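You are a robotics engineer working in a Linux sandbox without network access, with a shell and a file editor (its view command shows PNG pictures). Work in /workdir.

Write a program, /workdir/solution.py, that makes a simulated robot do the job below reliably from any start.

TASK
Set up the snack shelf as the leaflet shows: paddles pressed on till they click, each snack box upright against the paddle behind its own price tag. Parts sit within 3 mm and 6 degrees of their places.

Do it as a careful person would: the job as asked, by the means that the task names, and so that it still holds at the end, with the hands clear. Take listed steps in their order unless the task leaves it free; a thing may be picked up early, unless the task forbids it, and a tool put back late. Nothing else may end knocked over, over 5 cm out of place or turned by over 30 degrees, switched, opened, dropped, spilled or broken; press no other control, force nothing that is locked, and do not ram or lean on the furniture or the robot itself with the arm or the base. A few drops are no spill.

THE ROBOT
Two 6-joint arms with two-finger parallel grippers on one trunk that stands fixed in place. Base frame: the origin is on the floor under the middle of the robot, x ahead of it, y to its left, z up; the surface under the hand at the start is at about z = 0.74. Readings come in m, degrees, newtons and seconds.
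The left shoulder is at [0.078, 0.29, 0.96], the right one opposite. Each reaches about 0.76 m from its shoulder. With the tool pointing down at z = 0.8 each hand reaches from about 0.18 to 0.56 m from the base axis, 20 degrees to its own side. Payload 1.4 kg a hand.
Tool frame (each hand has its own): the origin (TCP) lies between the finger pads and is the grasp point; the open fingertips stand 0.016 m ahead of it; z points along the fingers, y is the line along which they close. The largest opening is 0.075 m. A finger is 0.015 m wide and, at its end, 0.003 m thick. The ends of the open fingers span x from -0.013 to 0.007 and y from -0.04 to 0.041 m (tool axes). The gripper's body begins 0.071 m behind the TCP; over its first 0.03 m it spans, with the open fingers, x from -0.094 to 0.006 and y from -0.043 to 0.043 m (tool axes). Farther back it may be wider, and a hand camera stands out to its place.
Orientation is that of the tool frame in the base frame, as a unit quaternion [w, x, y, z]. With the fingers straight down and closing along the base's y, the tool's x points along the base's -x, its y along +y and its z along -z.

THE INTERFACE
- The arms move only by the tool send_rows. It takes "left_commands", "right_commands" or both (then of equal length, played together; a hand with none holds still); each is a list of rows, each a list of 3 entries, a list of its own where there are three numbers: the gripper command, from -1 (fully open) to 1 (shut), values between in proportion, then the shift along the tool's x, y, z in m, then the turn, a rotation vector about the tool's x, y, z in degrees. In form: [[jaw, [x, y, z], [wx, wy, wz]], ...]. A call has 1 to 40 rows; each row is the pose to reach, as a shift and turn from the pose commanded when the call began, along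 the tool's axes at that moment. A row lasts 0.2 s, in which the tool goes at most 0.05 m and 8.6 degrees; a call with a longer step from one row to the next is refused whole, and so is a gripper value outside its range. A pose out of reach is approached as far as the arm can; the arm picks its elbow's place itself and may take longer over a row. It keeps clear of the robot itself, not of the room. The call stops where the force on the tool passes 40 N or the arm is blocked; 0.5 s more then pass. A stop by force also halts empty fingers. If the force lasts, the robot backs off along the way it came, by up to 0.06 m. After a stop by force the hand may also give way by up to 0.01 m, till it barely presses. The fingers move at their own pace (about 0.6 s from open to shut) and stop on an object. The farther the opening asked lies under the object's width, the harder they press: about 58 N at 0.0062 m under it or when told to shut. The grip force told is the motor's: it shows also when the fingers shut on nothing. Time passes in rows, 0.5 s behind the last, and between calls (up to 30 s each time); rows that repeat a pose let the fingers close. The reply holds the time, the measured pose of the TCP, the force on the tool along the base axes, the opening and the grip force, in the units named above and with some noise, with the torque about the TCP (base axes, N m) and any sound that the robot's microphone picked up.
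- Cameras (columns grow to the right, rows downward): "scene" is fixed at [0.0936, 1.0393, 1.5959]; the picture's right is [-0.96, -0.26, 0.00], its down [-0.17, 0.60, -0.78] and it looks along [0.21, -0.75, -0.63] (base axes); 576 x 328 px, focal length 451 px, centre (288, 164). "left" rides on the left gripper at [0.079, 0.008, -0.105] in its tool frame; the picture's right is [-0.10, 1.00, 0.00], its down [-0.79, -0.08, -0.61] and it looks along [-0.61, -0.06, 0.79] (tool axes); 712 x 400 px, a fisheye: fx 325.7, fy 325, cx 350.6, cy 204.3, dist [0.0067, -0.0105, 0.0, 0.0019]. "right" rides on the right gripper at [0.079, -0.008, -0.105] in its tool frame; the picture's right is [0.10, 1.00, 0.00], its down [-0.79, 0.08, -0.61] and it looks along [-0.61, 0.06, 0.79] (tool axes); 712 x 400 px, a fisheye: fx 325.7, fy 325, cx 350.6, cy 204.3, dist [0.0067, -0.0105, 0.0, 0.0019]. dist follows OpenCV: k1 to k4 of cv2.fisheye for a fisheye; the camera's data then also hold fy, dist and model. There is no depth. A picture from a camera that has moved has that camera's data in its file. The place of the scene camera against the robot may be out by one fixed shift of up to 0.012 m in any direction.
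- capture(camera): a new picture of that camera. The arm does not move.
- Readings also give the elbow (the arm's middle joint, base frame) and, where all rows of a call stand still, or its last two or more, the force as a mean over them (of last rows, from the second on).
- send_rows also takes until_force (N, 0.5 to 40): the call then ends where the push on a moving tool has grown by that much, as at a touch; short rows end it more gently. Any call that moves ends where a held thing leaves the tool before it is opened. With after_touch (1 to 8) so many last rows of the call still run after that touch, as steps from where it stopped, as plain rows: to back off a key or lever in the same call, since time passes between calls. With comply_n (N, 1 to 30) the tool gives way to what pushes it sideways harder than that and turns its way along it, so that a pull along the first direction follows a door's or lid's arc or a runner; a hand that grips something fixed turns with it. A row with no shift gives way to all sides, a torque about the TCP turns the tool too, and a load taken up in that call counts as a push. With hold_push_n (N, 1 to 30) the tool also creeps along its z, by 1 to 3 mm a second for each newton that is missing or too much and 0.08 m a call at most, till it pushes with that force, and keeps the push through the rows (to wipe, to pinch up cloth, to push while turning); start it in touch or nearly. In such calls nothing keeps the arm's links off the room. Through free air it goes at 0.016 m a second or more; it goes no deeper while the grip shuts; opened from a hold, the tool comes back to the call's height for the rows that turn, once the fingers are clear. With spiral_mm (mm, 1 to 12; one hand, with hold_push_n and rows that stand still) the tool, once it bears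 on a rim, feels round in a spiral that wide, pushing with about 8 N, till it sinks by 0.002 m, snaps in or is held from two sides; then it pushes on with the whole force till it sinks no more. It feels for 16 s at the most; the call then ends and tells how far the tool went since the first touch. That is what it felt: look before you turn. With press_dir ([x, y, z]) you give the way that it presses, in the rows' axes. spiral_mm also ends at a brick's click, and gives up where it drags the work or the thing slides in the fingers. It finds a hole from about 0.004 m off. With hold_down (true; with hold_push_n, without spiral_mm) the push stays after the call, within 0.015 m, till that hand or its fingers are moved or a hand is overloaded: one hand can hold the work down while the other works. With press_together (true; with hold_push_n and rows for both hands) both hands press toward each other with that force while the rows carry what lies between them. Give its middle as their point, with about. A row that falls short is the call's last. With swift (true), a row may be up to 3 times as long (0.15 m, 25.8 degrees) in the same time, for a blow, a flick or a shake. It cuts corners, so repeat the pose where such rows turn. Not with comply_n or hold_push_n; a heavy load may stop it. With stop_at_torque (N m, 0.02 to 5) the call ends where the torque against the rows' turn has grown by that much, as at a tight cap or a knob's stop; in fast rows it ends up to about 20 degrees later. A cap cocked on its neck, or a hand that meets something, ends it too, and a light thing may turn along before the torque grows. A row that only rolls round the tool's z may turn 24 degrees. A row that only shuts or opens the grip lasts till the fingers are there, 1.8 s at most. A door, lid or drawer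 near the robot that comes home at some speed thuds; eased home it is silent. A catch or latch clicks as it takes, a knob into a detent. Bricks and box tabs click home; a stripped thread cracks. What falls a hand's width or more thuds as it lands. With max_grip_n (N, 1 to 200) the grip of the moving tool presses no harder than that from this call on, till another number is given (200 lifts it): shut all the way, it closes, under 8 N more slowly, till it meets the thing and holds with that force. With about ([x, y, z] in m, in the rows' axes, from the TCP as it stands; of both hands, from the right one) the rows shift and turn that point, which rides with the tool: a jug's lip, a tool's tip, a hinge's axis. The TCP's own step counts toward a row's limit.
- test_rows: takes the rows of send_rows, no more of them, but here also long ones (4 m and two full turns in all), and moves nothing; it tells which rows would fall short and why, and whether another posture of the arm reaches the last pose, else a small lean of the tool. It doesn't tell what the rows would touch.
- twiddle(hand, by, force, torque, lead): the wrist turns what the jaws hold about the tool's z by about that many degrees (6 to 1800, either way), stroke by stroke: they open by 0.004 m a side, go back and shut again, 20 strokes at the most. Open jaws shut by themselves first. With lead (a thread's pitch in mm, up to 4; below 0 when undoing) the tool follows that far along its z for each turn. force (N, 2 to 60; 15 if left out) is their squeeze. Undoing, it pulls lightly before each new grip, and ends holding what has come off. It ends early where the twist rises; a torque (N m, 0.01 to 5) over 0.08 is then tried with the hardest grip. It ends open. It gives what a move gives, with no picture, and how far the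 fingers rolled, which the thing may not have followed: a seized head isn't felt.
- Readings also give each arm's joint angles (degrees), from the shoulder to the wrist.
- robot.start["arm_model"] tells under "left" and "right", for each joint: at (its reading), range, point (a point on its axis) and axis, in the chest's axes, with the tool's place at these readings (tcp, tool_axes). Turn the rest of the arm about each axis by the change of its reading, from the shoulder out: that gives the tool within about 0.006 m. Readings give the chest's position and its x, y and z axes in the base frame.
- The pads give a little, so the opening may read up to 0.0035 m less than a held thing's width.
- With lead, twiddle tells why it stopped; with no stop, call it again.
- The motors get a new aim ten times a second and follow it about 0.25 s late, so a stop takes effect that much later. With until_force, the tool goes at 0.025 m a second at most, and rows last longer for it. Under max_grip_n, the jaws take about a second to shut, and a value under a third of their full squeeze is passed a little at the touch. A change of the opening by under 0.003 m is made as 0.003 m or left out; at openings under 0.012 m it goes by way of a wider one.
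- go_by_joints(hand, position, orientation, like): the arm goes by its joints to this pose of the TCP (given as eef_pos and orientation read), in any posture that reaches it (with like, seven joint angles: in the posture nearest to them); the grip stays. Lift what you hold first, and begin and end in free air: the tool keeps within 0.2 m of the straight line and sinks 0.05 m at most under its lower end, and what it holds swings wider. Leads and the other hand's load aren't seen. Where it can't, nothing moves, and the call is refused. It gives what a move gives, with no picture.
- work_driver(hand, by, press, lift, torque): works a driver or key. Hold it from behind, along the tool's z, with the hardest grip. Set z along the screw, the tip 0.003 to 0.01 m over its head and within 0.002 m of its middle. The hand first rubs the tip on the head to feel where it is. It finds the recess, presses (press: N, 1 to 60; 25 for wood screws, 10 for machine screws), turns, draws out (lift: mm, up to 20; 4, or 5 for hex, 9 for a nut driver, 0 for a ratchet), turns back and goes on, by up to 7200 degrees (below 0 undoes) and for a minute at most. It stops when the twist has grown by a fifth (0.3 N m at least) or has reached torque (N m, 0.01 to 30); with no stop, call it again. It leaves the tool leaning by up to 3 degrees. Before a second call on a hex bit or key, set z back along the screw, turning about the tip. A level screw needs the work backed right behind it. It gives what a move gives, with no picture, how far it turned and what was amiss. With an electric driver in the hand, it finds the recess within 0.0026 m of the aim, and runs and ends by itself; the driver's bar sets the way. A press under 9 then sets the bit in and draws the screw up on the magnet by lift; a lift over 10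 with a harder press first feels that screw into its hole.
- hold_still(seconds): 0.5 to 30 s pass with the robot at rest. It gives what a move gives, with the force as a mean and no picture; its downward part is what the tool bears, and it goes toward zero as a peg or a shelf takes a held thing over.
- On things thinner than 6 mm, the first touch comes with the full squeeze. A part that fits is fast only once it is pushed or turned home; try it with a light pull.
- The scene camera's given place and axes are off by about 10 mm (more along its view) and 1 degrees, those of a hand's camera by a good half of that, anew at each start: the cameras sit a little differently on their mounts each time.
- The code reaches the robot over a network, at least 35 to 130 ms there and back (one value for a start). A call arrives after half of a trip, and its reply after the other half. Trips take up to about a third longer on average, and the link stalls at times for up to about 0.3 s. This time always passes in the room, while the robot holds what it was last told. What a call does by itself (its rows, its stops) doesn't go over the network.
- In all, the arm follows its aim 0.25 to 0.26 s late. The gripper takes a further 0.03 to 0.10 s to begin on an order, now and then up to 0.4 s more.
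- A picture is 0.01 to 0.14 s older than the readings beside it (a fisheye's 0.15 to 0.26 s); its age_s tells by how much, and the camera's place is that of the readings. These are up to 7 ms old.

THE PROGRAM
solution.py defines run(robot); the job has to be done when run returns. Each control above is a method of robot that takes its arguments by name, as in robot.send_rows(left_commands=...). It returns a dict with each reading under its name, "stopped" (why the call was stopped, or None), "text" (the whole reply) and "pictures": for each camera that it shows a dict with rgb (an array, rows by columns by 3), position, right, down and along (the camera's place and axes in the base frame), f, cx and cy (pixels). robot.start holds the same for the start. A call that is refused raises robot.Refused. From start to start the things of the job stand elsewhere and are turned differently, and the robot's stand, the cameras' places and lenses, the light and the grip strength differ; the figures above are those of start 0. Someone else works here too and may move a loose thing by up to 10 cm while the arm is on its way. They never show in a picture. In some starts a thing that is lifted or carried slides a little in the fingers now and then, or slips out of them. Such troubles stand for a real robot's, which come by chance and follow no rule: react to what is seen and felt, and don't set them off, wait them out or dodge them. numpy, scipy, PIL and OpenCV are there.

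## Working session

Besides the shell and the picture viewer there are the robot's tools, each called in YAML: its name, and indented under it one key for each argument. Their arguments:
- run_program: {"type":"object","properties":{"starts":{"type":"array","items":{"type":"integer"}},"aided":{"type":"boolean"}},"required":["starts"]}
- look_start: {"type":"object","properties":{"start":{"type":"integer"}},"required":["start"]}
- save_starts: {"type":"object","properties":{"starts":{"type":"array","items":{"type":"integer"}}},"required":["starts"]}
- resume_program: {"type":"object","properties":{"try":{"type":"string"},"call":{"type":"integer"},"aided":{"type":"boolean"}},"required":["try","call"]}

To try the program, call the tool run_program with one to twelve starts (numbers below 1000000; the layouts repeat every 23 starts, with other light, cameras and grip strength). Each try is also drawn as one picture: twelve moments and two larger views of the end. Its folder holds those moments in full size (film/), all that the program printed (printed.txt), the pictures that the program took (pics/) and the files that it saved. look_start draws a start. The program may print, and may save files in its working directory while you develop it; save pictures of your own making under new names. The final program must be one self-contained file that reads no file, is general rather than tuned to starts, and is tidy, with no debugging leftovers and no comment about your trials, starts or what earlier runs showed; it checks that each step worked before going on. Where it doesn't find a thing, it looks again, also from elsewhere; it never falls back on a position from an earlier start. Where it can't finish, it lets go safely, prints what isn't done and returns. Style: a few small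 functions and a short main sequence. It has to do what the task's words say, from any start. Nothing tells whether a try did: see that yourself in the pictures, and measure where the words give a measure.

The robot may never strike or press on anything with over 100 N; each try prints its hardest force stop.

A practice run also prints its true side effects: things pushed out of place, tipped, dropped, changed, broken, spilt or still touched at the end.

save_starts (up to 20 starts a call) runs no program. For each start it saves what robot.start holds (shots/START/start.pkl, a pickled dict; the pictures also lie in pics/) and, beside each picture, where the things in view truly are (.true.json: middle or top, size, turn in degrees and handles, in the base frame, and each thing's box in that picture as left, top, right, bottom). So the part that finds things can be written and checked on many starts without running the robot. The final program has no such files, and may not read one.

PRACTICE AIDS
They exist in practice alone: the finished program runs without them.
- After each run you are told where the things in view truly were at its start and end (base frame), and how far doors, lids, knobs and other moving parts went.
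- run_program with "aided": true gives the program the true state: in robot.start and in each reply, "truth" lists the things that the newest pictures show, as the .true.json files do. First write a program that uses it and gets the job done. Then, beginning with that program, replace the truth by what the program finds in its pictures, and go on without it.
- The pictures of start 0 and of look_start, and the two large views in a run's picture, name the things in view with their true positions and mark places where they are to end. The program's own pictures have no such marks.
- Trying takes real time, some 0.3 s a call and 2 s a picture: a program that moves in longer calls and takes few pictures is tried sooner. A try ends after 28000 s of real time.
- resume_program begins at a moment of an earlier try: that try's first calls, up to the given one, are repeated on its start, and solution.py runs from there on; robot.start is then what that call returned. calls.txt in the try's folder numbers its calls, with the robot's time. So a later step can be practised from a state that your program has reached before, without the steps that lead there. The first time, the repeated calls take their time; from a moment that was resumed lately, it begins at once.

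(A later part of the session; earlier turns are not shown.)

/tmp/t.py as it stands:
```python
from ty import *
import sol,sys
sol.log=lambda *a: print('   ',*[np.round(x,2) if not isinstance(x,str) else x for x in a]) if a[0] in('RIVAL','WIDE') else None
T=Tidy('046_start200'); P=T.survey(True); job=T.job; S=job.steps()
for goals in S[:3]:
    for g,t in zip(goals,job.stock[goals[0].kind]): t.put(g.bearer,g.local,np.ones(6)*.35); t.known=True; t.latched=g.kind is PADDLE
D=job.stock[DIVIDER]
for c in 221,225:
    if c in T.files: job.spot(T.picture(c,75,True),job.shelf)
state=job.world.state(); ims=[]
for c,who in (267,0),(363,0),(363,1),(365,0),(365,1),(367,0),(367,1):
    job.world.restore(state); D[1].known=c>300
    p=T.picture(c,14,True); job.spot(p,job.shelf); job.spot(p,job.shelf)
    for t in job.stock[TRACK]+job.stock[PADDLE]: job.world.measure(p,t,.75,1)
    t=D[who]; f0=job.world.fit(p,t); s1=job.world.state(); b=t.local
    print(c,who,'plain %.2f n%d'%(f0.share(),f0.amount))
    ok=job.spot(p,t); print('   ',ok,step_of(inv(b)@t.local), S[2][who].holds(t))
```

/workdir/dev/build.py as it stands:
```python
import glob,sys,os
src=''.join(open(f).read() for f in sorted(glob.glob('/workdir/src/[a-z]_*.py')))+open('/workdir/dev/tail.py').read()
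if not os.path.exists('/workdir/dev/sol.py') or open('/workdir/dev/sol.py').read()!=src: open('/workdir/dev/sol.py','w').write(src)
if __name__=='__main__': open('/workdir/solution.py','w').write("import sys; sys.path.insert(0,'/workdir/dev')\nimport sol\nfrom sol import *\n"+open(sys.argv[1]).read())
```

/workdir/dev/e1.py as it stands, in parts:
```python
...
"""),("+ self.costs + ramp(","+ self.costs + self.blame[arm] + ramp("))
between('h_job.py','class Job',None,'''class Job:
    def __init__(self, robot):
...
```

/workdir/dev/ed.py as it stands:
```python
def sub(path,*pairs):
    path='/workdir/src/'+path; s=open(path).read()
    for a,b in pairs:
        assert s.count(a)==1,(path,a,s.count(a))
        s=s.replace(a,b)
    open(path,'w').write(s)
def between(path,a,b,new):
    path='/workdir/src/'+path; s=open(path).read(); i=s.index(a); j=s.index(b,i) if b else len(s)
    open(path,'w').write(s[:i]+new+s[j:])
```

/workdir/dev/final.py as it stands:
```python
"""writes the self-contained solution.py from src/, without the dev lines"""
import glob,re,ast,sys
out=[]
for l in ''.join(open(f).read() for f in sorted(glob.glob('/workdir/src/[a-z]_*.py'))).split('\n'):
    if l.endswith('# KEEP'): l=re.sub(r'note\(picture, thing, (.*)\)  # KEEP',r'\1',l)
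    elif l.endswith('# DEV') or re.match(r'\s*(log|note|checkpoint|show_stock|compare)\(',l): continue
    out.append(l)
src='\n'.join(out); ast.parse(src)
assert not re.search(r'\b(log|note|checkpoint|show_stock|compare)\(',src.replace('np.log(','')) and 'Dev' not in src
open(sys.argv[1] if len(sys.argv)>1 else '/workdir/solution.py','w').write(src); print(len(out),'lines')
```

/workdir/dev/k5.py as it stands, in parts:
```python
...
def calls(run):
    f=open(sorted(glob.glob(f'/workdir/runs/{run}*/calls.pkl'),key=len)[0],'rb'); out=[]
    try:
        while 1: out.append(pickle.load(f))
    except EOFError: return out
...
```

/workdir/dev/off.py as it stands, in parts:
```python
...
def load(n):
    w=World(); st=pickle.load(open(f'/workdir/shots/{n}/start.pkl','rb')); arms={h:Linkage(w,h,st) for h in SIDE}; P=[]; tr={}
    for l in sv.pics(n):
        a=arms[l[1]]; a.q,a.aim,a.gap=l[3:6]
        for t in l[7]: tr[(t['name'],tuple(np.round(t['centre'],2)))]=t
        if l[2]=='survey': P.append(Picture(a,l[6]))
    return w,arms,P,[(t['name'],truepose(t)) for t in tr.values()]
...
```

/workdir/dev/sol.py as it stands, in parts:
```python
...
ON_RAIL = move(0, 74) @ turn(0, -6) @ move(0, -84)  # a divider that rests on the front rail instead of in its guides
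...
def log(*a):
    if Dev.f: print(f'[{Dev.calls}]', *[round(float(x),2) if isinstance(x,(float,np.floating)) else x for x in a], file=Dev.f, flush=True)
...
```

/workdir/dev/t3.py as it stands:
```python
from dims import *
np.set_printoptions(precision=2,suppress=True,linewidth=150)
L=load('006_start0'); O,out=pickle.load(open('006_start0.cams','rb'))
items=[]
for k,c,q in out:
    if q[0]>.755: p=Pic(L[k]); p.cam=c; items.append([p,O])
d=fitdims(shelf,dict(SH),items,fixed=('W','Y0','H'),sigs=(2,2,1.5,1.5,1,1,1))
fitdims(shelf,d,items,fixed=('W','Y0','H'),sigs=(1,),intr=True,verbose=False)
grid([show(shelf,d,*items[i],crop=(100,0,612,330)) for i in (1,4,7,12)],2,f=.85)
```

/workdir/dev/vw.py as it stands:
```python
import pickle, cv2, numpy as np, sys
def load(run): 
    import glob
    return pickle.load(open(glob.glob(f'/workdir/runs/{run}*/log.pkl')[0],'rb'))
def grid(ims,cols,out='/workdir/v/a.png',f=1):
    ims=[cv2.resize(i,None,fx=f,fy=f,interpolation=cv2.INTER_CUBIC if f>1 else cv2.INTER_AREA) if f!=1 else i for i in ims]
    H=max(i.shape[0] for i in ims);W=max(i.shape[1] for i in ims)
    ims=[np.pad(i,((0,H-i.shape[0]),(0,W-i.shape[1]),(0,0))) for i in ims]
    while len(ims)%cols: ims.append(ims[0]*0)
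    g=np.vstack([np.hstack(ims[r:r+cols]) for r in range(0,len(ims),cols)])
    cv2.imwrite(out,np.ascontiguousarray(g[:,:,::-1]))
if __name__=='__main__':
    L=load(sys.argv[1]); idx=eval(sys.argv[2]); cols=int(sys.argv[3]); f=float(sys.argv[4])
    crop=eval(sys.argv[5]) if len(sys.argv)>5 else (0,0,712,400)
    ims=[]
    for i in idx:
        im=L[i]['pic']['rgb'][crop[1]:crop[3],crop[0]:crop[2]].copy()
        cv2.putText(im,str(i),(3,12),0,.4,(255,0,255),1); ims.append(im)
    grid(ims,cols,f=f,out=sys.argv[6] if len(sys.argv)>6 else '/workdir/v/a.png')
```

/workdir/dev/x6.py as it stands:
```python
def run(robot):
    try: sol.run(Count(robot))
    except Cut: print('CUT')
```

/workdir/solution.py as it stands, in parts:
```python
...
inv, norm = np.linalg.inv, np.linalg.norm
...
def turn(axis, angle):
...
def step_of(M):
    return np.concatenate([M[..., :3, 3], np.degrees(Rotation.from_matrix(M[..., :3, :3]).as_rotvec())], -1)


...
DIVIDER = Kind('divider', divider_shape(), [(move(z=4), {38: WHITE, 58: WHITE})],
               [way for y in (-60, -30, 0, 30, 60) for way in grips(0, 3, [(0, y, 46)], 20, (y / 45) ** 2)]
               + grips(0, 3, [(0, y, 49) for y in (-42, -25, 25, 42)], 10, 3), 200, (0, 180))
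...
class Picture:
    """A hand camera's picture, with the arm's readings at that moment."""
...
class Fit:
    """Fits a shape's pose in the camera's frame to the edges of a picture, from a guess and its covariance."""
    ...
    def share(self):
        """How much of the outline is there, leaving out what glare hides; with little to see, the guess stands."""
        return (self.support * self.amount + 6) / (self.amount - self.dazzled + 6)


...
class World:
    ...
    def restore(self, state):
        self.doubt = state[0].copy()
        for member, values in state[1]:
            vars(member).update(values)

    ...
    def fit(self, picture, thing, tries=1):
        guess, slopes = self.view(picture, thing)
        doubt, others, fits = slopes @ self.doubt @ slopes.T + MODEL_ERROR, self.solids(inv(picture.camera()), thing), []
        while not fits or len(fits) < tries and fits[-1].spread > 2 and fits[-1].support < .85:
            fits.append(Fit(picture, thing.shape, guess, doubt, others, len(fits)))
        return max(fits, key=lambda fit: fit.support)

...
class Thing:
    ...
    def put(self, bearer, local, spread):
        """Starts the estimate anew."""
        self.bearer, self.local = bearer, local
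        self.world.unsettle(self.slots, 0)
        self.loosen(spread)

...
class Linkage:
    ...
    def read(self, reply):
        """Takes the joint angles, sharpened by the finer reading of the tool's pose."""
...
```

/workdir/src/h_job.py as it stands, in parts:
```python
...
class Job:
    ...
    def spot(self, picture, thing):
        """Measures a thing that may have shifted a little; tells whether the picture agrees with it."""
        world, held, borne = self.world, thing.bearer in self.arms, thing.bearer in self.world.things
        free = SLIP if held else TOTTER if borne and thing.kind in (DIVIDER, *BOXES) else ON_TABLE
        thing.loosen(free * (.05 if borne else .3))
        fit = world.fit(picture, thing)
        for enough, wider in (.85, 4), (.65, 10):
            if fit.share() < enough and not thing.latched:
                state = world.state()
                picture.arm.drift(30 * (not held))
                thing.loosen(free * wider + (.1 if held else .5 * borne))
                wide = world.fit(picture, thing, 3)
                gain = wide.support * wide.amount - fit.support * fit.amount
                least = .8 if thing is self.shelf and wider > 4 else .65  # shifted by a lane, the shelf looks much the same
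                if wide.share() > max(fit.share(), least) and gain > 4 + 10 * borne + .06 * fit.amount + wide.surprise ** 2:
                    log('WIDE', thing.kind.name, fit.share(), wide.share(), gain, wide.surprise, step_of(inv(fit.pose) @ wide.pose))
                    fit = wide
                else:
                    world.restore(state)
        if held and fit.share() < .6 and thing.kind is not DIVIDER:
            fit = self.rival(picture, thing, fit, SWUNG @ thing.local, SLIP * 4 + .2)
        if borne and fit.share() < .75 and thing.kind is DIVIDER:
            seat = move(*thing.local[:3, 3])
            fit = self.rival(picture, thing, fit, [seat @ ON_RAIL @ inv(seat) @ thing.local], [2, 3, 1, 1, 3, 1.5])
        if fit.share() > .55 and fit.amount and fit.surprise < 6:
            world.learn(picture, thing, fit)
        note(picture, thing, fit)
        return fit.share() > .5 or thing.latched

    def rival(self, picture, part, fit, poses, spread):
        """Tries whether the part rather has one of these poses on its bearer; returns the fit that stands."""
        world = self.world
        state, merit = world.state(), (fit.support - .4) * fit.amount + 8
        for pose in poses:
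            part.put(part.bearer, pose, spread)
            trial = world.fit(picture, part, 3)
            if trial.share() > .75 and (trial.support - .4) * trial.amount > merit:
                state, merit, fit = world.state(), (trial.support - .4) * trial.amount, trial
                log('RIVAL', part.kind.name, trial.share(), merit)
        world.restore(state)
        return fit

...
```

```bash
cd /workdir; cat src/c_see.py; grep -l "obs.pkl" dev/*.py; cat dev/off.py | head -40
```

```text
# ---------------------------------------------------------------- pictures

WARM, WAN = .08, .035  # by how much white parts are warmer in colour than the table: as a rule, and in a cold light


class Picture:
    """A hand camera's picture, with the arm's readings at that moment."""

    def __init__(self, arm, shot, close_up=False):
        self.arm, self.q, self.aim, self.gap, self.close_up = arm, arm.q, arm.aim, arm.gap, close_up
        self.focal, self.centre = np.array([shot['f'], shot['fy']]), np.array([shot['cx'], shot['cy']])
        self.dist, self.rgb, self.warmth = shot['dist'], shot['rgb'], WARM
        self.forget()

    def forget(self):
        rows, columns = np.indices(self.rgb.shape[:2])
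        self.frame = np.hypot(columns - self.centre[0], rows - self.centre[1]) < 337
        self.frame[:4] = self.frame[-4:] = False
        self.maps, self.free = {}, self.frame & self.beside_hand()

    def camera(self, change=None):
        return self.arm.pose(change, self) @ self.arm.mount(change)

    def project(self, points):
        radius = np.hypot(points[..., 0], points[..., 1]) + 1e-9
        angle = np.arctan2(radius, points[..., 2])
        bent = angle * np.polyval([*self.dist[::-1], 1], angle * angle)
        return points[..., :2] * (bent / radius)[..., None] * self.focal + self.centre

    def beside_hand(self):
        half, view = self.gap / 2, inv(self.arm.mount())
        parts = [[(7, 0, 16), (7, 3, 16), (-3, 0, 16), (7, 0, -20), (7, 10.5, -20), (-35, 0, -20)],
                 [(7, 0, -20), (7, 10.5, -20), (-35, 0, -20), (7, 0, -57), (7, 25, -57), (-80, 0, -57)],
                 grid((-90, 8), (-half, 25), (-55, -72))]
        return self.outside([carry(view, (np.array(part) + [0, half, 0]) * [1, side, 1]) for part in parts for side in (-1, 1)])

    def outside(self, hulls):
        """The pixels beside the convex bodies with these corners, given in the camera's frame."""
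        mask = np.ones(self.rgb.shape[:2], np.uint8)
        for corners in hulls:
            dense = np.linspace(corners[:, None], corners[None], 5).reshape(-1, 3)
            if (dense[:, 2] > 0).any():
                cv2.fillConvexPoly(mask, cv2.convexHull(self.project(dense[dense[:, 2] > 0]).astype(np.int32)), 0)
        return cv2.erode(mask, np.ones((7, 7))) > 0

    def cached(self, key, make):
        if key not in self.maps:
            self.maps[key] = make()
        return self.maps[key]

    def smooth(self):
        return self.cached('smooth', lambda: cv2.GaussianBlur(self.rgb.astype(np.float32), (0, 0), .6))

    def edges(self, blur):
        """Edge strength and direction (as a doubled angle), spread over blur pixels."""
        def sharp():
            image = np.log(cv2.GaussianBlur(self.rgb.astype(np.float32), (0, 0), 1) + 25)
            x, y = cv2.Sobel(image, -1, 1, 0, scale=1 / 8), cv2.Sobel(image, -1, 0, 1, scale=1 / 8)
            xx, yy, xy = (x * x).mean(2), (y * y).mean(2), (x * y).mean(2)
            size = np.maximum(np.sqrt(xx + yy) - .004, 0)
            return np.dstack([xx - yy, 2 * xy]) * (size / (size + .015) / (xx + yy + 1e-9) * self.free)[..., None]
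        return self.cached(('edges', blur), lambda: (cv2.GaussianBlur(self.cached('sharp', sharp), (0, 0), blur)
                                                     * max(1, blur / 1.5)).astype(np.float16))

    def colours(self):
        """For each pixel and each colour of the job, how well it fits, from 0 to 255."""
        def make():
            red, green, blue = np.moveaxis(np.log(cv2.GaussianBlur(self.smooth(), (0, 0), .7) + 12) - self.arm.table_colour, -1, 0)
            light, warm, leafy = (red + green + blue) / 3, red - blue, green - (red + blue) / 2
            hue, vivid = np.degrees(np.arctan2(leafy, warm)), np.hypot(warm, 3 * leafy)
            bare, pale = ramp(warm + .03 * light, self.warmth, self.warmth / 4) * ramp(vivid, .3, .15), light + 2.2 * (warm - .12)
            glare = np.maximum(ramp(self.smooth()[..., 2], 246, 253), bare * ramp(self.smooth()[..., 0], 248, 254))
            bare, plain = bare * (1 - glare), (1 - bare) * (1 - glare) * ramp(vivid, .48, .34)
            fits = [0 * light, bare, glare, ramp(light, .3, -2.2), ramp(light, -2.2, .3), plain * ramp(light, -.4, -1.1),
                    plain * ramp(light, -1.4, -.8) * ramp(pale, .3, -.05), plain * ramp(pale, -.7, 0),
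                    ramp(vivid, .22, .36) * ramp(vivid, .9, .7) * ramp(abs(hue - 5), 10, 4),
                    ramp(vivid, .6, 1.5) * ramp(abs(hue - 4), 14, 7), ramp(vivid, .4, 1.1) * ramp(abs(hue - 16), 10, 5),
                    ramp(vivid, .2, .9) * ramp(abs(hue + 18), 18, 8), ramp(vivid, .3, .9) * ramp(abs(hue - 55), 42, 28)]
            return (np.dstack(fits) * 255).astype(np.uint8)
        return self.cached(('colours', self.warmth), make)

    def at(self, pixels):
        height, width = self.free.shape
        pixels = np.rint(pixels).astype(int)
        return pixels[..., 1].clip(0, height - 1), pixels[..., 0].clip(0, width - 1)

    def tint(self, pixels, colour, lenient=False):
        """How well the pixels fit the colour; if lenient, glare may pass for white."""
        where = self.at(pixels)
        return self.colours()[(*where, colour)] / 255 + lenient * (colour == WHITE) * self.colours()[(*where, GLARE)] / 255

    def lines(self, M, points, along, out):
        """Pixels of edge points, the outward normals there, and the pixels per mm of edge."""
        pixels, ahead, aside = [self.project(carry(M, p)) for p in (points, points + .1 * along, points + .1 * out)]
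        normal = unit(ahead - pixels)[..., ::-1] * [-1, 1]
        return pixels, normal * np.sign(((aside - pixels) * normal).sum(-1, keepdims=True)), norm(ahead - pixels, axis=-1) * 10

    def response(self, pixels, normal, colour, blur):
        """How much the picture looks like the edges drawn at these pixels."""
        field, x, y = self.edges(blur)[self.at(pixels)], normal[..., 0], normal[..., 1]
        inner, outer = self.tint(pixels - (blur + .5) * normal, colour, True), self.tint(pixels + (blur + .5) * normal, colour)
        return field[..., 0] * (x * x - y * y) + field[..., 1] * 2 * x * y + np.clip(inner - outer, -.4, .6)

    def nearest_edges(self, pixels, normal, colour, reverse, spread):
        """Offset to the nearest fitting edge along each normal, and its strength; reverse weighs those of reversed colours."""
        offsets = np.arange(-int(5 * spread + 5), int(5 * spread + 5) + 1) / 2
        probes = pixels[:, None] + normal[:, None] * offsets[:, None]
        rows = [(probes + normal[:, None, ::-1] * [k, -k]).astype(np.float32) for k in (-1.5, 0, 1.5)]
        profile = sum(cv2.remap(self.smooth(), row, None, cv2.INTER_CUBIC) for row in rows) / 3
        slope = np.sqrt(((profile[:, 2:] - profile[:, :-2]) ** 2).mean(-1))
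        fitting = self.tint(probes[:, :-4], colour[:, None], True) - self.tint(probes[:, 4:], colour[:, None]) > -.02
        a, b, c, offsets = slope[:, :-2], slope[:, 1:-1], slope[:, 2:], offsets[2:-2]
        strength = np.maximum(b - 1.5, 0) * (b >= a) * (b > c)
        strength *= np.where(fitting, 1, reverse[:, None]) / (strength + 4)
        best = np.arange(len(b)), (strength * np.exp(-.5 * (offsets / spread) ** 2)).argmax(1)
        a, b, c = a[best], b[best], c[best]
        return offsets[best[1]] + .25 * (a - c) / np.minimum(a - 2 * b + c, -1e-6) * (strength[best] > 0), strength[best]


def hidden(points, eye, solids):
    """Which points lie behind one of the solids (pairs of pose and boxes), seen from eye."""
    views = inv(np.array([pose for pose, boxes in solids for _ in boxes]))
    boxes = np.concatenate([boxes for _, boxes in solids])[:, None]
    start = carry(views, points)
    rate = 1 / (carry(views, eye[None]) - start + 1e-9)
    a, b = (boxes[..., 0] + .3 - start) * rate, (boxes[..., 1] - .3 - start) * rate
    enter, leave = np.minimum(a, b).max(-1), np.maximum(a, b).min(-1)
    return ((enter < leave) & (leave > 0) & (enter < 1)).any(0)


class Fit:
    """Fits a shape's pose in the camera's frame to the edges of a picture, from a guess and its covariance."""

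    def __init__(self, picture, shape, guess, doubt, others, seed):
        self.picture, self.shape, self.guess, self.doubt, self.others = picture, shape, guess, doubt, others
        self.pose, self.support, self.amount, self.dazzled, self.spread, self.surprise = guess, 0, 0, 0, 0, 0
        if self.choose_points():
            self.spread = np.sqrt(np.median(((self.slopes() @ doubt) * self.slopes()).sum(1)))
            if self.spread > 1:
                self.pose = guess @ pose_of(self.scatter(np.random.default_rng(seed)))
            if self.choose_points():
                self.polish()

    def choose_points(self):
        picture, shape, eye = self.picture, self.shape, inv(self.pose)[:3, 3]
        points, out, weight, colour = shape.outline(eye)
        pixels, _, scale = picture.lines(self.pose, points, shape.along, out)
        before_hand = (carry(picture.arm.mount() @ self.pose, points)[:, 0] > 10) & picture.frame[picture.at(pixels)]
        seen = np.flatnonzero((weight > 0) & (picture.free[picture.at(pixels)] | before_hand))
        if len(seen):
            seen = seen[~hidden(carry(self.pose, shape.points[seen]), np.zeros(3), [(self.pose, shape.boxes)] + self.others)]
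        self.seen, self.edge, self.colour = seen, (points[seen], shape.along[seen], out[seen]), colour[seen]
        self.weight = (weight * np.minimum(1, scale / 1.6))[seen]
        return self.weight.sum() > 8

    def slopes(self):
        """How far each edge point moves along its normal, for each component of a step."""
        pixels, normal, _ = self.picture.lines(self.pose, *self.edge)
        moved = self.picture.project(carry(self.pose @ pose_of(np.eye(6) * .01), self.edge[0]))
        return ((moved - pixels) * normal).sum(-1).T * 100

    def scatter(self, rng):
        """The best step among ever closer random trials."""
        mean, scatter = np.zeros(6), self.doubt * 2
        few = rng.permutation(len(self.seen))[:150]
        _, normal, _ = self.picture.lines(self.pose, *[part[few] for part in self.edge])
        for blur in np.repeat([b for b in (8, 4, 2, 1) if b < 1.1 * self.spread], 3):
            steps = rng.multivariate_normal(mean, scatter, 250)
            pixels = self.picture.project(carry(self.guess @ pose_of(steps), self.edge[0][few]))
            merit = self.picture.response(pixels, normal, self.colour[few], blur) @ self.weight[few]
            merit -= .3 * (steps @ inv(self.doubt) * steps).sum(1)
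            best = steps[np.argsort(-merit)[:25]]
            mean, scatter = best.mean(0), np.cov(best.T) * 1.3 + scatter * .12
        return mean

    def polish(self):
        reverse = .4 * (self.shape.crease[self.seen] >= 0) * self.picture.close_up
        for spread in 2, 1.5, 1, 1:
            pixels, normal, _ = self.picture.lines(self.pose, *self.edge)
            offset, strength = self.picture.nearest_edges(pixels, normal, self.colour, reverse, spread)
            slopes, so_far, step = self.slopes(), step_of(inv(self.guess) @ self.pose), np.zeros(6)
            for _ in range(4):
                weight = self.weight * strength / (1 + ((offset - slopes @ step) / (.7 * spread)) ** 2) ** 2
                self.sureness, pull = slopes.T @ (slopes * weight[:, None]), slopes.T @ (weight * offset)
                step = np.linalg.solve(self.sureness + inv(self.doubt), pull - inv(self.doubt) @ so_far)
            self.pose, self.pull = self.pose @ pose_of(step), pull - self.sureness @ step
        self.matched = (strength > .1) & (abs(offset - slopes @ step) < 1)
        self.amount = self.weight.sum()
        self.support = self.weight @ self.matched / self.amount
        self.dazzled = self.weight @ (~self.matched & (self.picture.smooth()[self.picture.at(pixels)].min(-1) > 243))
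        self.surprise = np.sqrt((so_far + step) @ inv(self.doubt) @ (so_far + step))

    def share(self):
        """How much of the outline is there, leaving out what glare hides; with little to see, the guess stands."""
        return (self.support * self.amount + 6) / (self.amount - self.dazzled + 6)
dev/sol.py
dev/tail.py
"""offline helpers"""
import build
from sol import *
import sol, pickle, time, sv
from vw import grid as sheet
np.set_printoptions(precision=1,suppress=True,linewidth=190)
LYING=move(0,37.5,13)@turn(0,90)
def truepose(t):
    M=move(t['centre'][0]*1e3,t['centre'][1]*1e3,round(t['foot_top_z'][0]*1e3-740))@turn(2,t['yaw'])
    return M@LYING if t['tilt']>45 and 'paddle' in t['name'] else M
def load(n):
    w=World(); st=pickle.load(open(f'/workdir/shots/{n}/start.pkl','rb')); arms={h:Linkage(w,h,st) for h in SIDE}; P=[]; tr={}
    for l in sv.pics(n):
        a=arms[l[1]]; a.q,a.aim,a.gap=l[3:6]
        for t in l[7]: tr[(t['name'],tuple(np.round(t['centre'],2)))]=t
        if l[2]=='survey': P.append(Picture(a,l[6]))
    return w,arms,P,[(t['name'],truepose(t)) for t in tr.values()]
def draw(p,fits,f=1.5,crop=None,g=1):
    im=cv2.resize((255*(p.rgb/255.)**g).astype(np.uint8),None,fx=f,fy=f,interpolation=cv2.INTER_CUBIC)
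    for F in fits:
        if not hasattr(F,'matched'): continue
        for u,m in zip(p.project(carry(F.pose,F.edge[0])),F.matched): cv2.circle(im,tuple(np.round((u+.5)*f*16-8).astype(int).tolist()),12,(0,255,0) if m else (255,0,0),-1,cv2.LINE_AA,4)
    return im if crop is None else im[int(crop[1]*f):int(crop[3]*f),int(crop[0]*f):int(crop[2]*f)]
KINDS={k.name:k for k in [SHELF,RACK,BLOCK,TRACK,PADDLE,DIVIDER]+TAGS+BOXES}
def kind(nm):
    if nm=='tag block': return nm
    for k in('track','paddle','divider','shelf'):
        if nm.endswith(k): return k
    for k in('tag','box'):
        if nm.endswith(k): return nm.split()[0]+' '+k
def start(n):
    w,arms,P,tr=load(n)
    for a in arms.values():
        ps=[p for p in P if p.arm is a]; a.q,a.aim=ps[-1].q,ps[-1].aim; calibrate_camera(w,ps)
    for p in P: p.forget()
    sh=Thing(w,SHELF); ok=find(w,[sh],P[:10])
    todo=Chart(P).best_pictures(sh)
    for least in (.85,.75,.6):
        for p in list(todo):
            p.arm.drift(30)
```

```bash
cd /workdir; dev/py build.py x6.py; cat > /tmp/t2.py <<'EOF'
from off import *
import glob,os,types,json
def obs(run):
    f=open(f'/workdir/runs/{run}/obs.pkl','rb')
    while True:
        try: yield pickle.load(f)
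        except EOFError: return
tot=low=alarm=0
for d in sorted(glob.glob('/workdir/runs/03[3-6]_*')+glob.glob('/workdir/runs/042_*')):
    run=os.path.basename(d)
    if not os.path.exists(d+'/obs.pkl'): continue
    caps=[int(l.split()[0]) for l in open(d+'/calls.txt') if l.strip().endswith('capture')]
    files=dict(zip(caps,sorted((p for p in glob.glob(d+'/pics/*.png') if '/000_' not in p),key=lambda p:int(os.path.basename(p).split('_')[0]))))
    L=open(d+'/log.txt').read().split('\n')
    want=set(); last=None; prev=[]
    for l in L:
        w=l.split()
        if len(w)>2 and w[1]=='fit' and w[2]=='divider': prev.append(int(w[0]))
        if len(w)>2 and w[1]=='PLAN': last=w[2]
        if len(w)>2 and w[1] in('released','INSPECT') and last=='divider': want.add(int(w[0]))
    seen={}
    for o in obs(run):
        if o[1]=='divider' and not o[2] and o[0] in want: seen[(o[0],tuple(np.round(o[13][:3,3]/15)))]=o
    for o in seen.values():
        c,_,_,nm,gap,mount,tc,foc,cen,dist,guess,doubt,others,pose,sup=o
        if c not in files: continue
        arm=types.SimpleNamespace(q=0,aim=0,gap=gap,mount=lambda m=mount:m,table_colour=tc)
        p=Picture(arm,dict(f=foc[0],fy=foc[1],cx=cen[0],cy=cen[1],dist=dist,rgb=cv2.imread(files[c])[:,:,::-1].copy()),True)
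        f=Fit(p,DIVIDER.shape,guess,doubt,others,0); tot+=1
        if f.share()<.75:
            low+=1; out=[]
            for t in 0,180:
                g=max([Fit(p,DIVIDER.shape,pose@turn(2,t)@ON_RAIL,doubt+np.diag([2,3,1,1,3,1.5])**2.,others,s) for s in range(3)],key=lambda f:f.support)
                out.append((round(g.share(),2),g.share()>.75 and (g.support-.4)*g.amount>(f.support-.4)*f.amount+8))
            print(run,c,'plain %.2f n%d'%(f.share(),f.amount),out)
print(tot,low)
EOF
dev/py /tmp/t2.py; cp keep/solution_046.py solution.py
```

```text
Traceback (most recent call last):
  File "/tmp/t2.py", line 18, in <module>
    if len(w)>2 and w[1]=='fit' and w[2]=='divider': prev.append(int(w[0]))
                                                                 ~~~^^^^^^
ValueError: invalid literal for int() with base 10: '[56]'
```

```bash
cd /workdir; sed -i "s/int(w\[0\])/int(w[0].strip('[]'))/g" /tmp/t2.py; dev/py /tmp/t2.py; cp keep/solution_046.py solution.py
```

```text
033_start31 290 plain 0.62 n36 [(np.float64(0.94), np.True_), (np.float64(0.93), np.True_)]
033_start39 270 plain 0.67 n39 [(np.float64(0.93), np.True_), (np.float64(0.94), np.True_)]
034_start44 305 plain 0.67 n38 [(np.float64(0.89), np.True_), (np.float64(0.84), np.True_)]
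036_start51 332 plain 0.72 n81 [(np.float64(0.77), np.False_), (np.float64(0.7), np.False_)]
186 4
```

```bash
cd /workdir; python3 - <<'EOF'
s=open('/tmp/t2.py').read()
s=s.replace("for t in 0,180:","for t in None,0,180:").replace("pose@turn(2,t)@ON_RAIL","pose if t is None else pose@turn(2,t)@ON_RAIL").replace("out.append((round(g.share(),2),g.share()>.75 and (g.support-.4)*g.amount>(f.support-.4)*f.amount+8))","out.append('%.2f m%.0f %s'%(g.share(),(g.support-.4)*g.amount-(f.support-.4)*f.amount,step_of(inv(f.pose)@g.pose)))")
s=s.replace("sorted(glob.glob('/workdir/runs/03[3-6]_*')+glob.glob('/workdir/runs/042_*'))","['/workdir/runs/'+r for r in '033_start31 033_start39 034_start44 036_start51'.split()]")
open('/tmp/t3.py','w').write(s)
EOF
dev/py /tmp/t3.py; cat >> /tmp/t.py <<'EOF'
    job.world.restore(s1); t.put(t.bearer,b,[2,3,1,1,3,1.5]); g=job.world.fit(p,t,3); print('    same pose wide %.2f m%.0f'%(g.share(),(g.support-.4)*g.amount),step_of(inv(f0.pose)@g.pose))
EOF
dev/py /tmp/t.py; cp keep/solution_046.py solution.py
```

```text
033_start31 290 plain 0.62 n36 ['0.98 m14 [ 1.4 -0.4 -0.1 -0.1 -1.6 -0.1]', '0.94 m16 [ 2.6 -9.7  8.6 -5.9 -0.9  1.1]', '0.93 m13 [  2.7   9.    8.7  -1.9  -9.  178.8]']
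033_start39 270 plain 0.67 n39 ['0.99 m13 [ 1.1 -0.1 -0.1 -0.1 -1.2 -0.1]', '0.93 m15 [ 3.3 -9.5  8.5 -5.5  0.1  2.1]', '0.94 m13 [  3.8   9.6   8.5  -0.6  -8.3 177.7]']
034_start44 305 plain 0.67 n38 ['0.94 m12 [ 3.  -0.5  0.  -0.1  0.6  0. ]', '0.89 m13 [ 1.7 -9.8  8.7 -5.9 -0.2 -1.3]', '0.84 m10 [   1.2    8.8    9.1   -0.3    8.9 -178.5]']
036_start51 332 plain 0.72 n81 ['0.79 m6 [-0.3 -1.3  0.   0.   0.2  0.1]', '0.77 m5 [-2.8 -8.5  8.8 -5.3  7.7  2.9]', '0.70 m-1 [ -2.3   8.5   8.8  11.2  -8.2 176.5]']
24 4
267 0 plain 0.67 n71
    RIVAL divider 0.94 43.31
    True [-1.7 -9.2  9.  -5.5 -0.2  1.1] False
    same pose wide 0.88 m30 [-2.2 -0.1  0.   0.  -1.2  0. ]
363 0 plain 0.50 n107
    RIVAL divider 0.95 57.8
    True [ 0.  -9.5  8.8 -6.   0.   0. ] False
    same pose wide 0.71 m21 [ 2.6 -3.6 -0.7 -1.6  5.2 -4.3]
363 1 plain 1.00 n82
    True [-0.1 -0.   0.   0.1 -0.2  0.1] True
    same pose wide 1.00 m35 [-0.1 -0.7 -0.1  0.2 -0.   0.1]
365 0 plain 0.53 n62
    RIVAL divider 0.88 31.81
    True [ 0.  -9.5  8.8 -6.   0.   0. ] False
    same pose wide 0.93 m17 [ 4.1 -0.4 -0.4 -0.   9.8 -0.9]
365 1 plain 0.99 n61
    True [-0.  -0.  -0.   0.  -0.2  0. ] True
    same pose wide 0.99 m35 [ 0.1 -0.5 -0.1  0.1 -0.1 -0. ]
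367 0 plain 0.57 n38
    RIVAL divider 0.81 15.89
    True [-5.5 -9.6  8.8 -6.  -0.5  0.7] False
    same pose wide 0.75 m12 [-5.1  0.1  0.1 -0.  -1.  -0.5]
367 1 plain 0.98 n60
    True [-0.1  0.   0.  -0.   0.4 -0.1] True
    same pose wide 0.99 m34 [-0.3 -0.1 -0.   0.   0.5 -0.1]
```

```bash
cd /workdir; cat > /tmp/e.py <<'EOF'
from ed import *
sub('h_job.py',
("[seat @ ON_RAIL @ inv(seat) @ thing.local], [2","[thing.local, seat @ ON_RAIL @ inv(seat) @ thing.local], [2"),
("state, merit, fit = world.state(), (trial.support - .4) * trial.amount, trial","state, merit, fit = world.state(), (trial.support - .4) * trial.amount + 5, trial"),
)
EOF
dev/py /tmp/e.py; dev/py build.py x6.py; dev/py /tmp/t.py | grep -v "same pose"; dev/py final.py; awk 'length>140' solution.py; wc -l solution.py; python3 -m pyflakes solution.py 2>&1 | head; cp solution.py keep/solution_047.py
```

```text
267 0 plain 0.67 n71
    RIVAL divider 0.88 34.92
    RIVAL divider 0.94 48.31
    True [-1.7 -9.2  9.  -5.5 -0.2  1.1] False
363 0 plain 0.50 n107
    RIVAL divider 0.95 62.8
    True [ 0.  -9.5  8.8 -6.   0.   0. ] False
363 1 plain 1.00 n82
    True [-0.1 -0.   0.   0.1 -0.2  0.1] True
365 0 plain 0.53 n62
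    RIVAL divider 0.93 21.59
    RIVAL divider 0.88 36.81
    True [ 0.  -9.5  8.8 -6.   0.   0. ] False
365 1 plain 0.99 n61
    True [-0.  -0.  -0.   0.  -0.2  0. ] True
367 0 plain 0.57 n38
    RIVAL divider 0.81 20.89
    True [-5.5 -9.6  8.8 -6.  -0.5  0.7] False
367 1 plain 0.98 n60
    True [-0.1  0.   0.  -0.   0.4 -0.1] True
1636 lines
1635 solution.py
python3.13: No module named pyflakes
```

run_program:
  starts: [206,207,208,209,210,211]

```text
start 206: the program ran to its end; ended at 1077 s after 473 calls; force stops 0; side effects: none; picture: runs/048_start206/film.png
truly, at the start (base frame, m): spare snack shelf middle [0.47, 0.048, 0.775], turned -89.0 degrees; lane divider middle [0.519, -0.145, 0.775], turned -86.0 degrees; lane divider middle [0.523, -0.189, 0.775], turned -86.0 degrees; pusher track middle [0.28, 0.312, 0.755], turned -2.0 degrees; yellow price tag middle [0.438, -0.272, 0.761], turned -95.0 degrees; yellow oat bites box middle [0.427, 0.383, 0.787], turned -78.0 degrees; pusher track middle [0.239, -0.018, 0.755], turned -47.0 degrees; red price tag middle [0.366, -0.266, 0.761], turned -95.0 degrees; red raisins box middle [0.46, 0.529, 0.787], turned 167.0 degrees; pusher track middle [0.295, 0.539, 0.755], turned -25.0 degrees; green price tag middle [0.402, -0.269, 0.761], turned -95.0 degrees; green apple chips box middle [0.42, -0.41, 0.787], turned -66.0 degrees; pusher paddle middle [0.594, -0.273, 0.753], turned 72.0 degrees; pusher paddle middle [0.498, -0.26, 0.777], turned -108.0 degrees; pusher paddle middle [0.56, -0.379, 0.777], turned -104.0 degrees; tag block middle [0.402, -0.269, 0.747], turned -95.0 degrees
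truly, at the end (base frame, m): spare snack shelf middle [0.47, 0.048, 0.775], turned -89.0 degrees; lane divider middle [0.475, 0.093, 0.783], turned -89.0 degrees; lane divider middle [0.476, 0.003, 0.783], turned -89.0 degrees; pusher track middle [0.477, -0.042, 0.767], turned -90.0 degrees; yellow price tag middle [0.382, 0.136, 0.775], turned -89.0 degrees; yellow oat bites box middle [0.505, 0.137, 0.813], turned -90.0 degrees; pusher track middle [0.475, 0.138, 0.767], turned -90.0 degrees; red price tag middle [0.383, 0.046, 0.775], turned -89.0 degrees; red raisins box middle [0.506, 0.047, 0.813], turned 90.0 degrees; pusher track middle [0.476, 0.048, 0.767], turned -90.0 degrees; green price tag middle [0.384, -0.044, 0.775], turned -89.0 degrees; green apple chips box middle [0.507, -0.043, 0.813], turned -89.0 degrees; pusher paddle middle [0.538, -0.042, 0.804], turned -89.0 degrees; tag block middle [0.401, -0.269, 0.747], turned -94.0 degrees
The shelf is set up.

start 207: the program ran to its end; ended at 1292 s after 563 calls; force stops 0; side effects: none; picture: runs/048_start207/film.png
truly, at the start (base frame, m): spare snack shelf middle [0.463, 0.004, 0.775], turned -90.0 degrees; lane divider middle [0.496, -0.168, 0.775], turned -85.0 degrees; lane divider middle [0.5, -0.212, 0.775], turned -85.0 degrees; pusher track middle [0.387, 0.244, 0.755], turned 104.0 degrees; yellow price tag middle [0.313, -0.238, 0.761], turned -106.0 degrees; yellow oat bites box middle [0.336, 0.411, 0.787], turned -74.0 degrees; pusher track middle [0.246, 0.07, 0.755], turned 154.0 degrees; red price tag middle [0.244, -0.218, 0.761], turned -106.0 degrees; red raisins box middle [0.465, 0.372, 0.787], turned -108.0 degrees; pusher track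 middle [0.606, 0.259, 0.755], turned 48.0 degrees; green price tag middle [0.279, -0.228, 0.761], turned -106.0 degrees; green apple chips box middle [0.404, -0.392, 0.787], turned -63.0 degrees; pusher paddle middle [0.675, -0.221, 0.753], turned 33.0 degrees; pusher paddle middle [0.589, -0.316, 0.777], turned -72.0 degrees; pusher paddle middle [0.409, -0.291, 0.777], turned -98.0 degrees; tag block middle [0.279, -0.228, 0.747], turned -106.0 degrees
truly, at the end (base frame, m): spare snack shelf middle [0.463, 0.004, 0.775], turned -90.0 degrees; lane divider middle [0.469, -0.04, 0.783], turned -89.0 degrees; lane divider middle [0.468, 0.05, 0.783], turned -90.0 degrees; pusher track middle [0.468, 0.004, 0.767], turned -90.0 degrees; yellow price tag middle [0.375, 0.093, 0.775], turned -90.0 degrees; yellow oat bites box middle [0.498, 0.095, 0.813], turned -90.0 degrees; pusher track middle [0.469, -0.086, 0.767], turned -90.0 degrees; red price tag middle [0.375, 0.003, 0.775], turned -89.0 degrees; red raisins box middle [0.498, 0.005, 0.813], turned -90.0 degrees; pusher track middle [0.468, 0.094, 0.767], turned -90.0 degrees; green price tag middle [0.376, -0.087, 0.775], turned -90.0 degrees; green apple chips box middle [0.499, -0.086, 0.813], turned -89.0 degrees; pusher paddle middle [0.53, -0.086, 0.804], turned -89.0 degrees; tag block middle [0.282, -0.232, 0.747], turned -107.0 degrees; divider rack middle [0.498, -0.19, 0.75], turned 5.0 degrees
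The shelf is set up.

start 208: the program ran to its end; ended at 1173 s after 513 calls; force stops 0; side effects: none; picture: runs/048_start208/film.png
truly, at the start (base frame, m): spare snack shelf middle [0.52, 0.057, 0.775], turned -89.0 degrees; lane divider middle [0.485, -0.143, 0.775], turned -76.0 degrees; lane divider middle [0.495, -0.186, 0.775], turned -76.0 degrees; pusher track middle [0.312, 0.31, 0.755], turned 159.0 degrees; yellow price tag middle [0.401, -0.265, 0.761], turned -74.0 degrees; yellow oat bites box middle [0.447, 0.505, 0.787], turned -98.0 degrees; pusher track middle [0.54, 0.285, 0.755], turned -105.0 degrees; red price tag middle [0.332, -0.285, 0.761], turned -74.0 degrees; red raisins box middle [0.554, 0.52, 0.787], turned 153.0 degrees; pusher track middle [0.597, 0.404, 0.755], turned -104.0 degrees; green price tag middle [0.366, -0.275, 0.761], turned -74.0 degrees; green apple chips box middle [0.331, -0.382, 0.787], turned -155.0 degrees; pusher paddle middle [0.67, -0.322, 0.777], turned -59.0 degrees; pusher paddle middle [0.467, -0.309, 0.777], turned -102.0 degrees; pusher paddle middle [0.533, -0.304, 0.777], turned -85.0 degrees; tag block middle [0.366, -0.275, 0.747], turned -74.0 degrees
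truly, at the end (base frame, m): spare snack shelf middle [0.52, 0.056, 0.775], turned -89.0 degrees; lane divider middle [0.526, 0.012, 0.783], turned -89.0 degrees; lane divider middle [0.525, 0.102, 0.783], turned -89.0 degrees; pusher track middle [0.525, 0.057, 0.767], turned -90.0 degrees; yellow price tag middle [0.431, 0.145, 0.775], turned -89.0 degrees; yellow oat bites box middle [0.554, 0.145, 0.813], turned -89.0 degrees; pusher track middle [0.526, -0.034, 0.767], turned -89.0 degrees; red price tag middle [0.432, 0.055, 0.775], turned -89.0 degrees; red raisins box middle [0.555, 0.058, 0.813], turned 90.0 degrees; pusher track middle [0.524, 0.147, 0.767], turned -89.0 degrees; green price tag middle [0.433, -0.035, 0.775], turned -89.0 degrees; green apple chips box middle [0.555, -0.032, 0.813], turned -89.0 degrees; pusher paddle middle [0.587, -0.033, 0.804], turned -89.0 degrees; tag block middle [0.364, -0.275, 0.747], turned -75.0 degrees
The shelf is set up.

start 209: the program ran to its end; ended at 1097 s after 461 calls; force stops 0; side effects: none; picture: runs/048_start209/film.png
truly, at the start (base frame, m): spare snack shelf middle [0.495, -0.003, 0.775], turned -90.0 degrees; lane divider middle [0.372, -0.193, 0.775], turned -75.0 degrees; lane divider middle [0.383, -0.236, 0.775], turned -75.0 degrees; pusher track middle [0.346, 0.206, 0.755], turned 84.0 degrees; yellow price tag middle [0.441, -0.315, 0.761], turned -90.0 degrees; yellow oat bites box middle [0.45, 0.317, 0.787], turned -81.0 degrees; pusher track middle [0.578, 0.316, 0.755], turned -2.0 degrees; red price tag middle [0.369, -0.315, 0.761], turned -90.0 degrees; red raisins box middle [0.421, 0.416, 0.787], turned -55.0 degrees; pusher track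 middle [0.255, 0.366, 0.755], turned -172.0 degrees; green price tag middle [0.405, -0.315, 0.761], turned -90.0 degrees; green apple chips box middle [0.27, -0.388, 0.787], turned -68.0 degrees; pusher paddle middle [0.7, -0.305, 0.777], turned -104.0 degrees; pusher paddle middle [0.609, -0.283, 0.777], turned -74.0 degrees; pusher paddle middle [0.447, -0.422, 0.753], turned -110.0 degrees; tag block middle [0.405, -0.315, 0.747], turned -90.0 degrees
truly, at the end (base frame, m): spare snack shelf middle [0.495, -0.003, 0.775], turned -90.0 degrees; lane divider middle [0.501, -0.047, 0.783], turned -90.0 degrees; lane divider middle [0.5, 0.042, 0.783], turned -89.0 degrees; pusher track middle [0.5, 0.088, 0.767], turned -90.0 degrees; yellow price tag middle [0.407, 0.086, 0.775], turned -90.0 degrees; yellow oat bites box middle [0.53, 0.086, 0.813], turned -89.0 degrees; pusher track middle [0.501, -0.093, 0.767], turned -90.0 degrees; red price tag middle [0.407, -0.004, 0.775], turned -89.0 degrees; red raisins box middle [0.53, -0.003, 0.813], turned -90.0 degrees; pusher track middle [0.5, -0.003, 0.767], turned -90.0 degrees; green price tag middle [0.408, -0.094, 0.775], turned -90.0 degrees; green apple chips box middle [0.53, -0.093, 0.813], turned 90.0 degrees; pusher paddle middle [0.561, 0.088, 0.804], turned -90.0 degrees; tag block middle [0.405, -0.315, 0.747], turned -91.0 degrees; divider rack middle [0.377, -0.213, 0.75], turned 14.0 degrees
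The shelf is set up.

start 210: the program ran to its end; ended at 976 s after 434 calls; force stops 0; side effects: none; picture: runs/048_start210/film.png
truly, at the start (base frame, m): spare snack shelf middle [0.529, -0.057, 0.775], turned -94.0 degrees; lane divider middle [0.492, -0.234, 0.775], turned -91.0 degrees; lane divider middle [0.491, -0.278, 0.775], turned -91.0 degrees; pusher track middle [0.331, 0.063, 0.755], turned -131.0 degrees; yellow price tag middle [0.374, -0.333, 0.761], turned -53.0 degrees; yellow oat bites box middle [0.439, 0.408, 0.787], turned -69.0 degrees; pusher track middle [0.641, 0.2, 0.755], turned -27.0 degrees; red price tag middle [0.316, -0.376, 0.761], turned -53.0 degrees; red raisins box middle [0.449, 0.304, 0.787], turned -106.0 degrees; pusher track middle [0.521, 0.21, 0.755], turned 3.0 degrees; green price tag middle [0.345, -0.354, 0.761], turned -53.0 degrees; green apple chips box middle [0.46, -0.436, 0.787], turned -115.0 degrees; pusher paddle middle [0.669, -0.333, 0.777], turned -83.0 degrees; pusher paddle middle [0.535, -0.344, 0.777], turned -97.0 degrees; pusher paddle middle [0.543, -0.454, 0.777], turned -84.0 degrees; tag block middle [0.345, -0.354, 0.747], turned -53.0 degrees
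truly, at the end (base frame, m): spare snack shelf middle [0.529, -0.057, 0.775], turned -94.0 degrees; lane divider middle [0.532, -0.102, 0.783], turned -94.0 degrees; lane divider middle [0.538, -0.012, 0.783], turned -94.0 degrees; pusher track middle [0.541, 0.033, 0.767], turned -94.0 degrees; yellow price tag middle [0.449, 0.039, 0.775], turned -94.0 degrees; yellow oat bites box middle [0.57, 0.031, 0.813], turned -93.0 degrees; pusher track middle [0.529, -0.147, 0.767], turned -94.0 degrees; red price tag middle [0.442, -0.051, 0.775], turned -94.0 degrees; red raisins box middle [0.564, -0.058, 0.813], turned -95.0 degrees; pusher track middle [0.535, -0.057, 0.767], turned -95.0 degrees; green price tag middle [0.436, -0.141, 0.775], turned -94.0 degrees; pusher paddle middle [0.589, -0.151, 0.804], turned -94.0 degrees; tag block middle [0.344, -0.352, 0.747], turned -54.0 degrees; divider rack middle [0.491, -0.257, 0.75], turned -2.0 degrees
The shelf is set up.

start 211: the program ran to its end; ended at 1041 s after 440 calls; force stops 0; side effects: none; picture: runs/048_start211/film.png
truly, at the start (base frame, m): spare snack shelf middle [0.49, -0.09, 0.775], turned -87.0 degrees; lane divider middle [0.517, -0.277, 0.775], turned -88.0 degrees; lane divider middle [0.518, -0.321, 0.775], turned -88.0 degrees; pusher track middle [0.483, 0.136, 0.755], turned -67.0 degrees; yellow price tag middle [0.435, -0.412, 0.761], turned -82.0 degrees; yellow oat bites box middle [0.49, 0.246, 0.787], turned 88.0 degrees; pusher track middle [0.642, -0.099, 0.755], turned 175.0 degrees; red price tag middle [0.363, -0.422, 0.761], turned -82.0 degrees; red raisins box middle [0.631, 0.208, 0.787], turned -122.0 degrees; pusher track middle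 [0.297, 0.214, 0.755], turned 176.0 degrees; green price tag middle [0.399, -0.417, 0.761], turned -82.0 degrees; green apple chips box middle [0.389, -0.51, 0.787], turned 9.0 degrees; pusher paddle middle [0.743, -0.378, 0.777], turned -61.0 degrees; pusher paddle middle [0.537, -0.385, 0.777], turned -66.0 degrees; pusher paddle middle [0.505, -0.499, 0.777], turned -64.0 degrees; tag block middle [0.399, -0.417, 0.747], turned -82.0 degrees
truly, at the end (base frame, m): spare snack shelf middle [0.491, -0.09, 0.775], turned -87.0 degrees; lane divider middle [0.494, -0.045, 0.783], turned -87.0 degrees; lane divider middle [0.499, -0.134, 0.783], turned -87.0 degrees; pusher track middle [0.501, -0.18, 0.767], turned -87.0 degrees; yellow price tag middle [0.398, -0.006, 0.775], turned -87.0 degrees; yellow oat bites box middle [0.521, 0.001, 0.813], turned 93.0 degrees; pusher track middle [0.491, 0.0, 0.767], turned -87.0 degrees; red price tag middle [0.404, -0.096, 0.775], turned -87.0 degrees; red raisins box middle [0.526, -0.089, 0.813], turned 93.0 degrees; pusher track middle [0.496, -0.09, 0.767], turned -87.0 degrees; green price tag middle [0.408, -0.186, 0.775], turned -87.0 degrees; green apple chips box middle [0.53, -0.178, 0.813], turned 93.0 degrees; pusher paddle middle [0.562, -0.177, 0.804], turned -90.0 degrees; tag block middle [0.395, -0.414, 0.747], turned -83.0 degrees; divider rack middle [0.517, -0.299, 0.75], turned 2.0 degrees
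The shelf is set up.
```

```bash
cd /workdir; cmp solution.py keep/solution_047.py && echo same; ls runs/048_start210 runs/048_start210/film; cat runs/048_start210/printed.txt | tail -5
```

```text
same
runs/048_start210:
calls.txt
film
film.png
pics
printed.txt
solution.py

runs/048_start210/film:
00_0s.png
01_25s.png
02_96s.png
03_134s.png
04_174s.png
05_227s.png
06_324s.png
07_408s.png
08_508s.png
09_627s.png
10_869s.png
11_976s.png
The shelf is set up.
```

View /workdir/runs/048_start210/film.png

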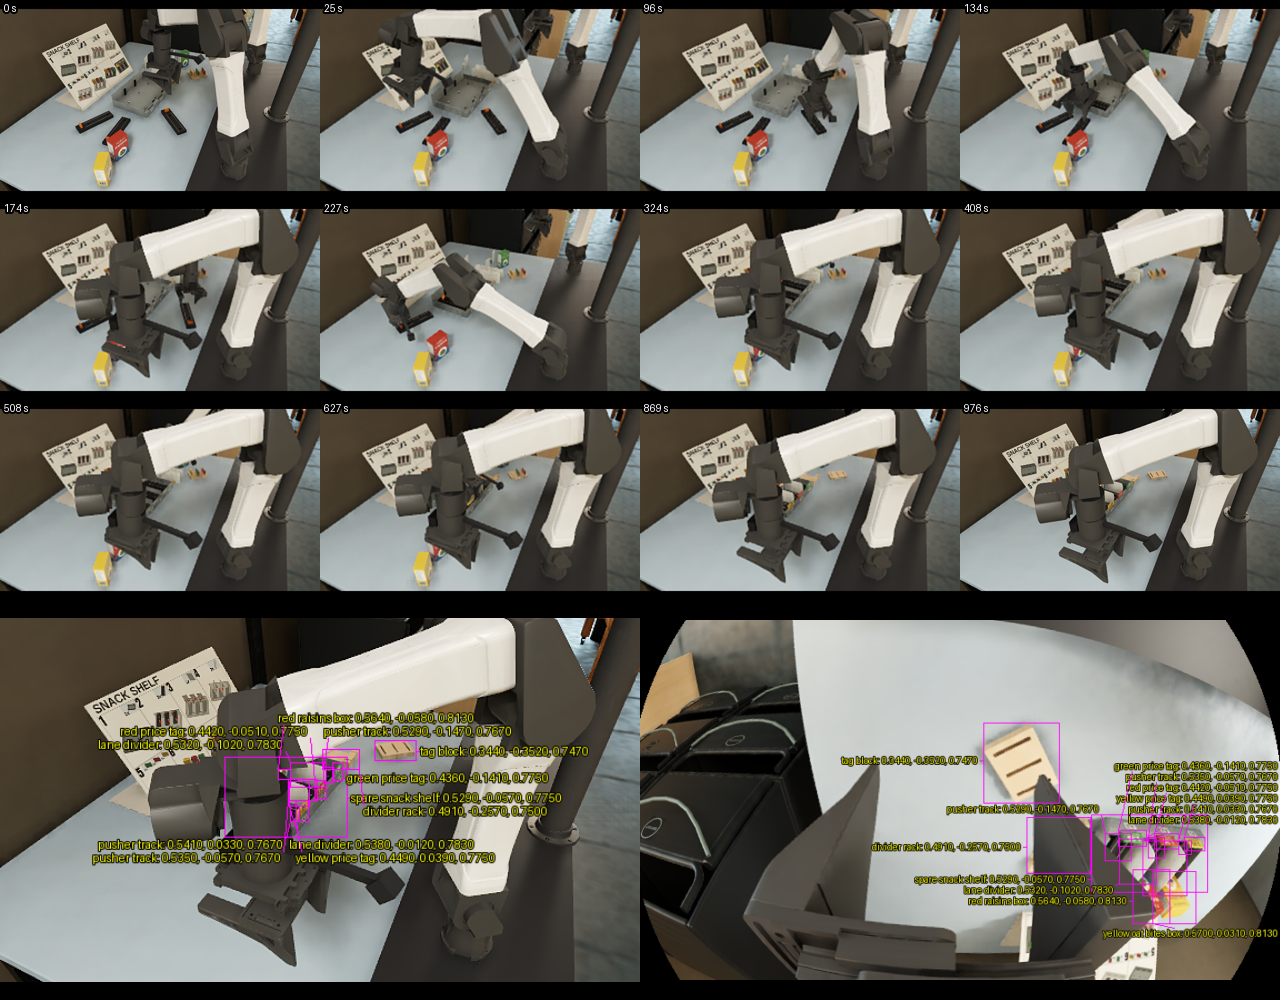

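```bash
cd /workdir; tail -12 runs/048_start210/calls.txt; cat > /tmp/last.py <<'EOF'
import sys,glob,os,cv2,numpy as np
rows=[]
for run in sys.argv[1:]:
    ps=sorted((p for p in glob.glob(f'/workdir/runs/{run}/pics/*.png') if '/000_' not in p),key=lambda p:int(os.path.basename(p).split('_')[0]))[-3:]
    ims=[cv2.resize(cv2.imread(p)[20:380,140:580],None,fx=1.1,fy=1.1) for p in ps]
    cv2.putText(ims[0],run,(5,20),0,.6,(255,0,255),2); rows.append(np.hstack(ims))
cv2.imwrite('/workdir/v/a.png',np.vstack(rows))
EOF
cp /tmp/last.py dev/last.py; python3 dev/last.py 048_start210 048_start211 048_start208
```

```text
423 958.0 s capture
424 959.3 s send_rows
425 960.6 s send_rows
426 965.6 s send_rows
427 965.7 s capture
428 968.2 s send_rows
429 968.3 s capture
430 970.5 s send_rows
431 970.5 s capture
432 972.6 s send_rows
433 972.7 s capture
434 976.5 s send_rows
```

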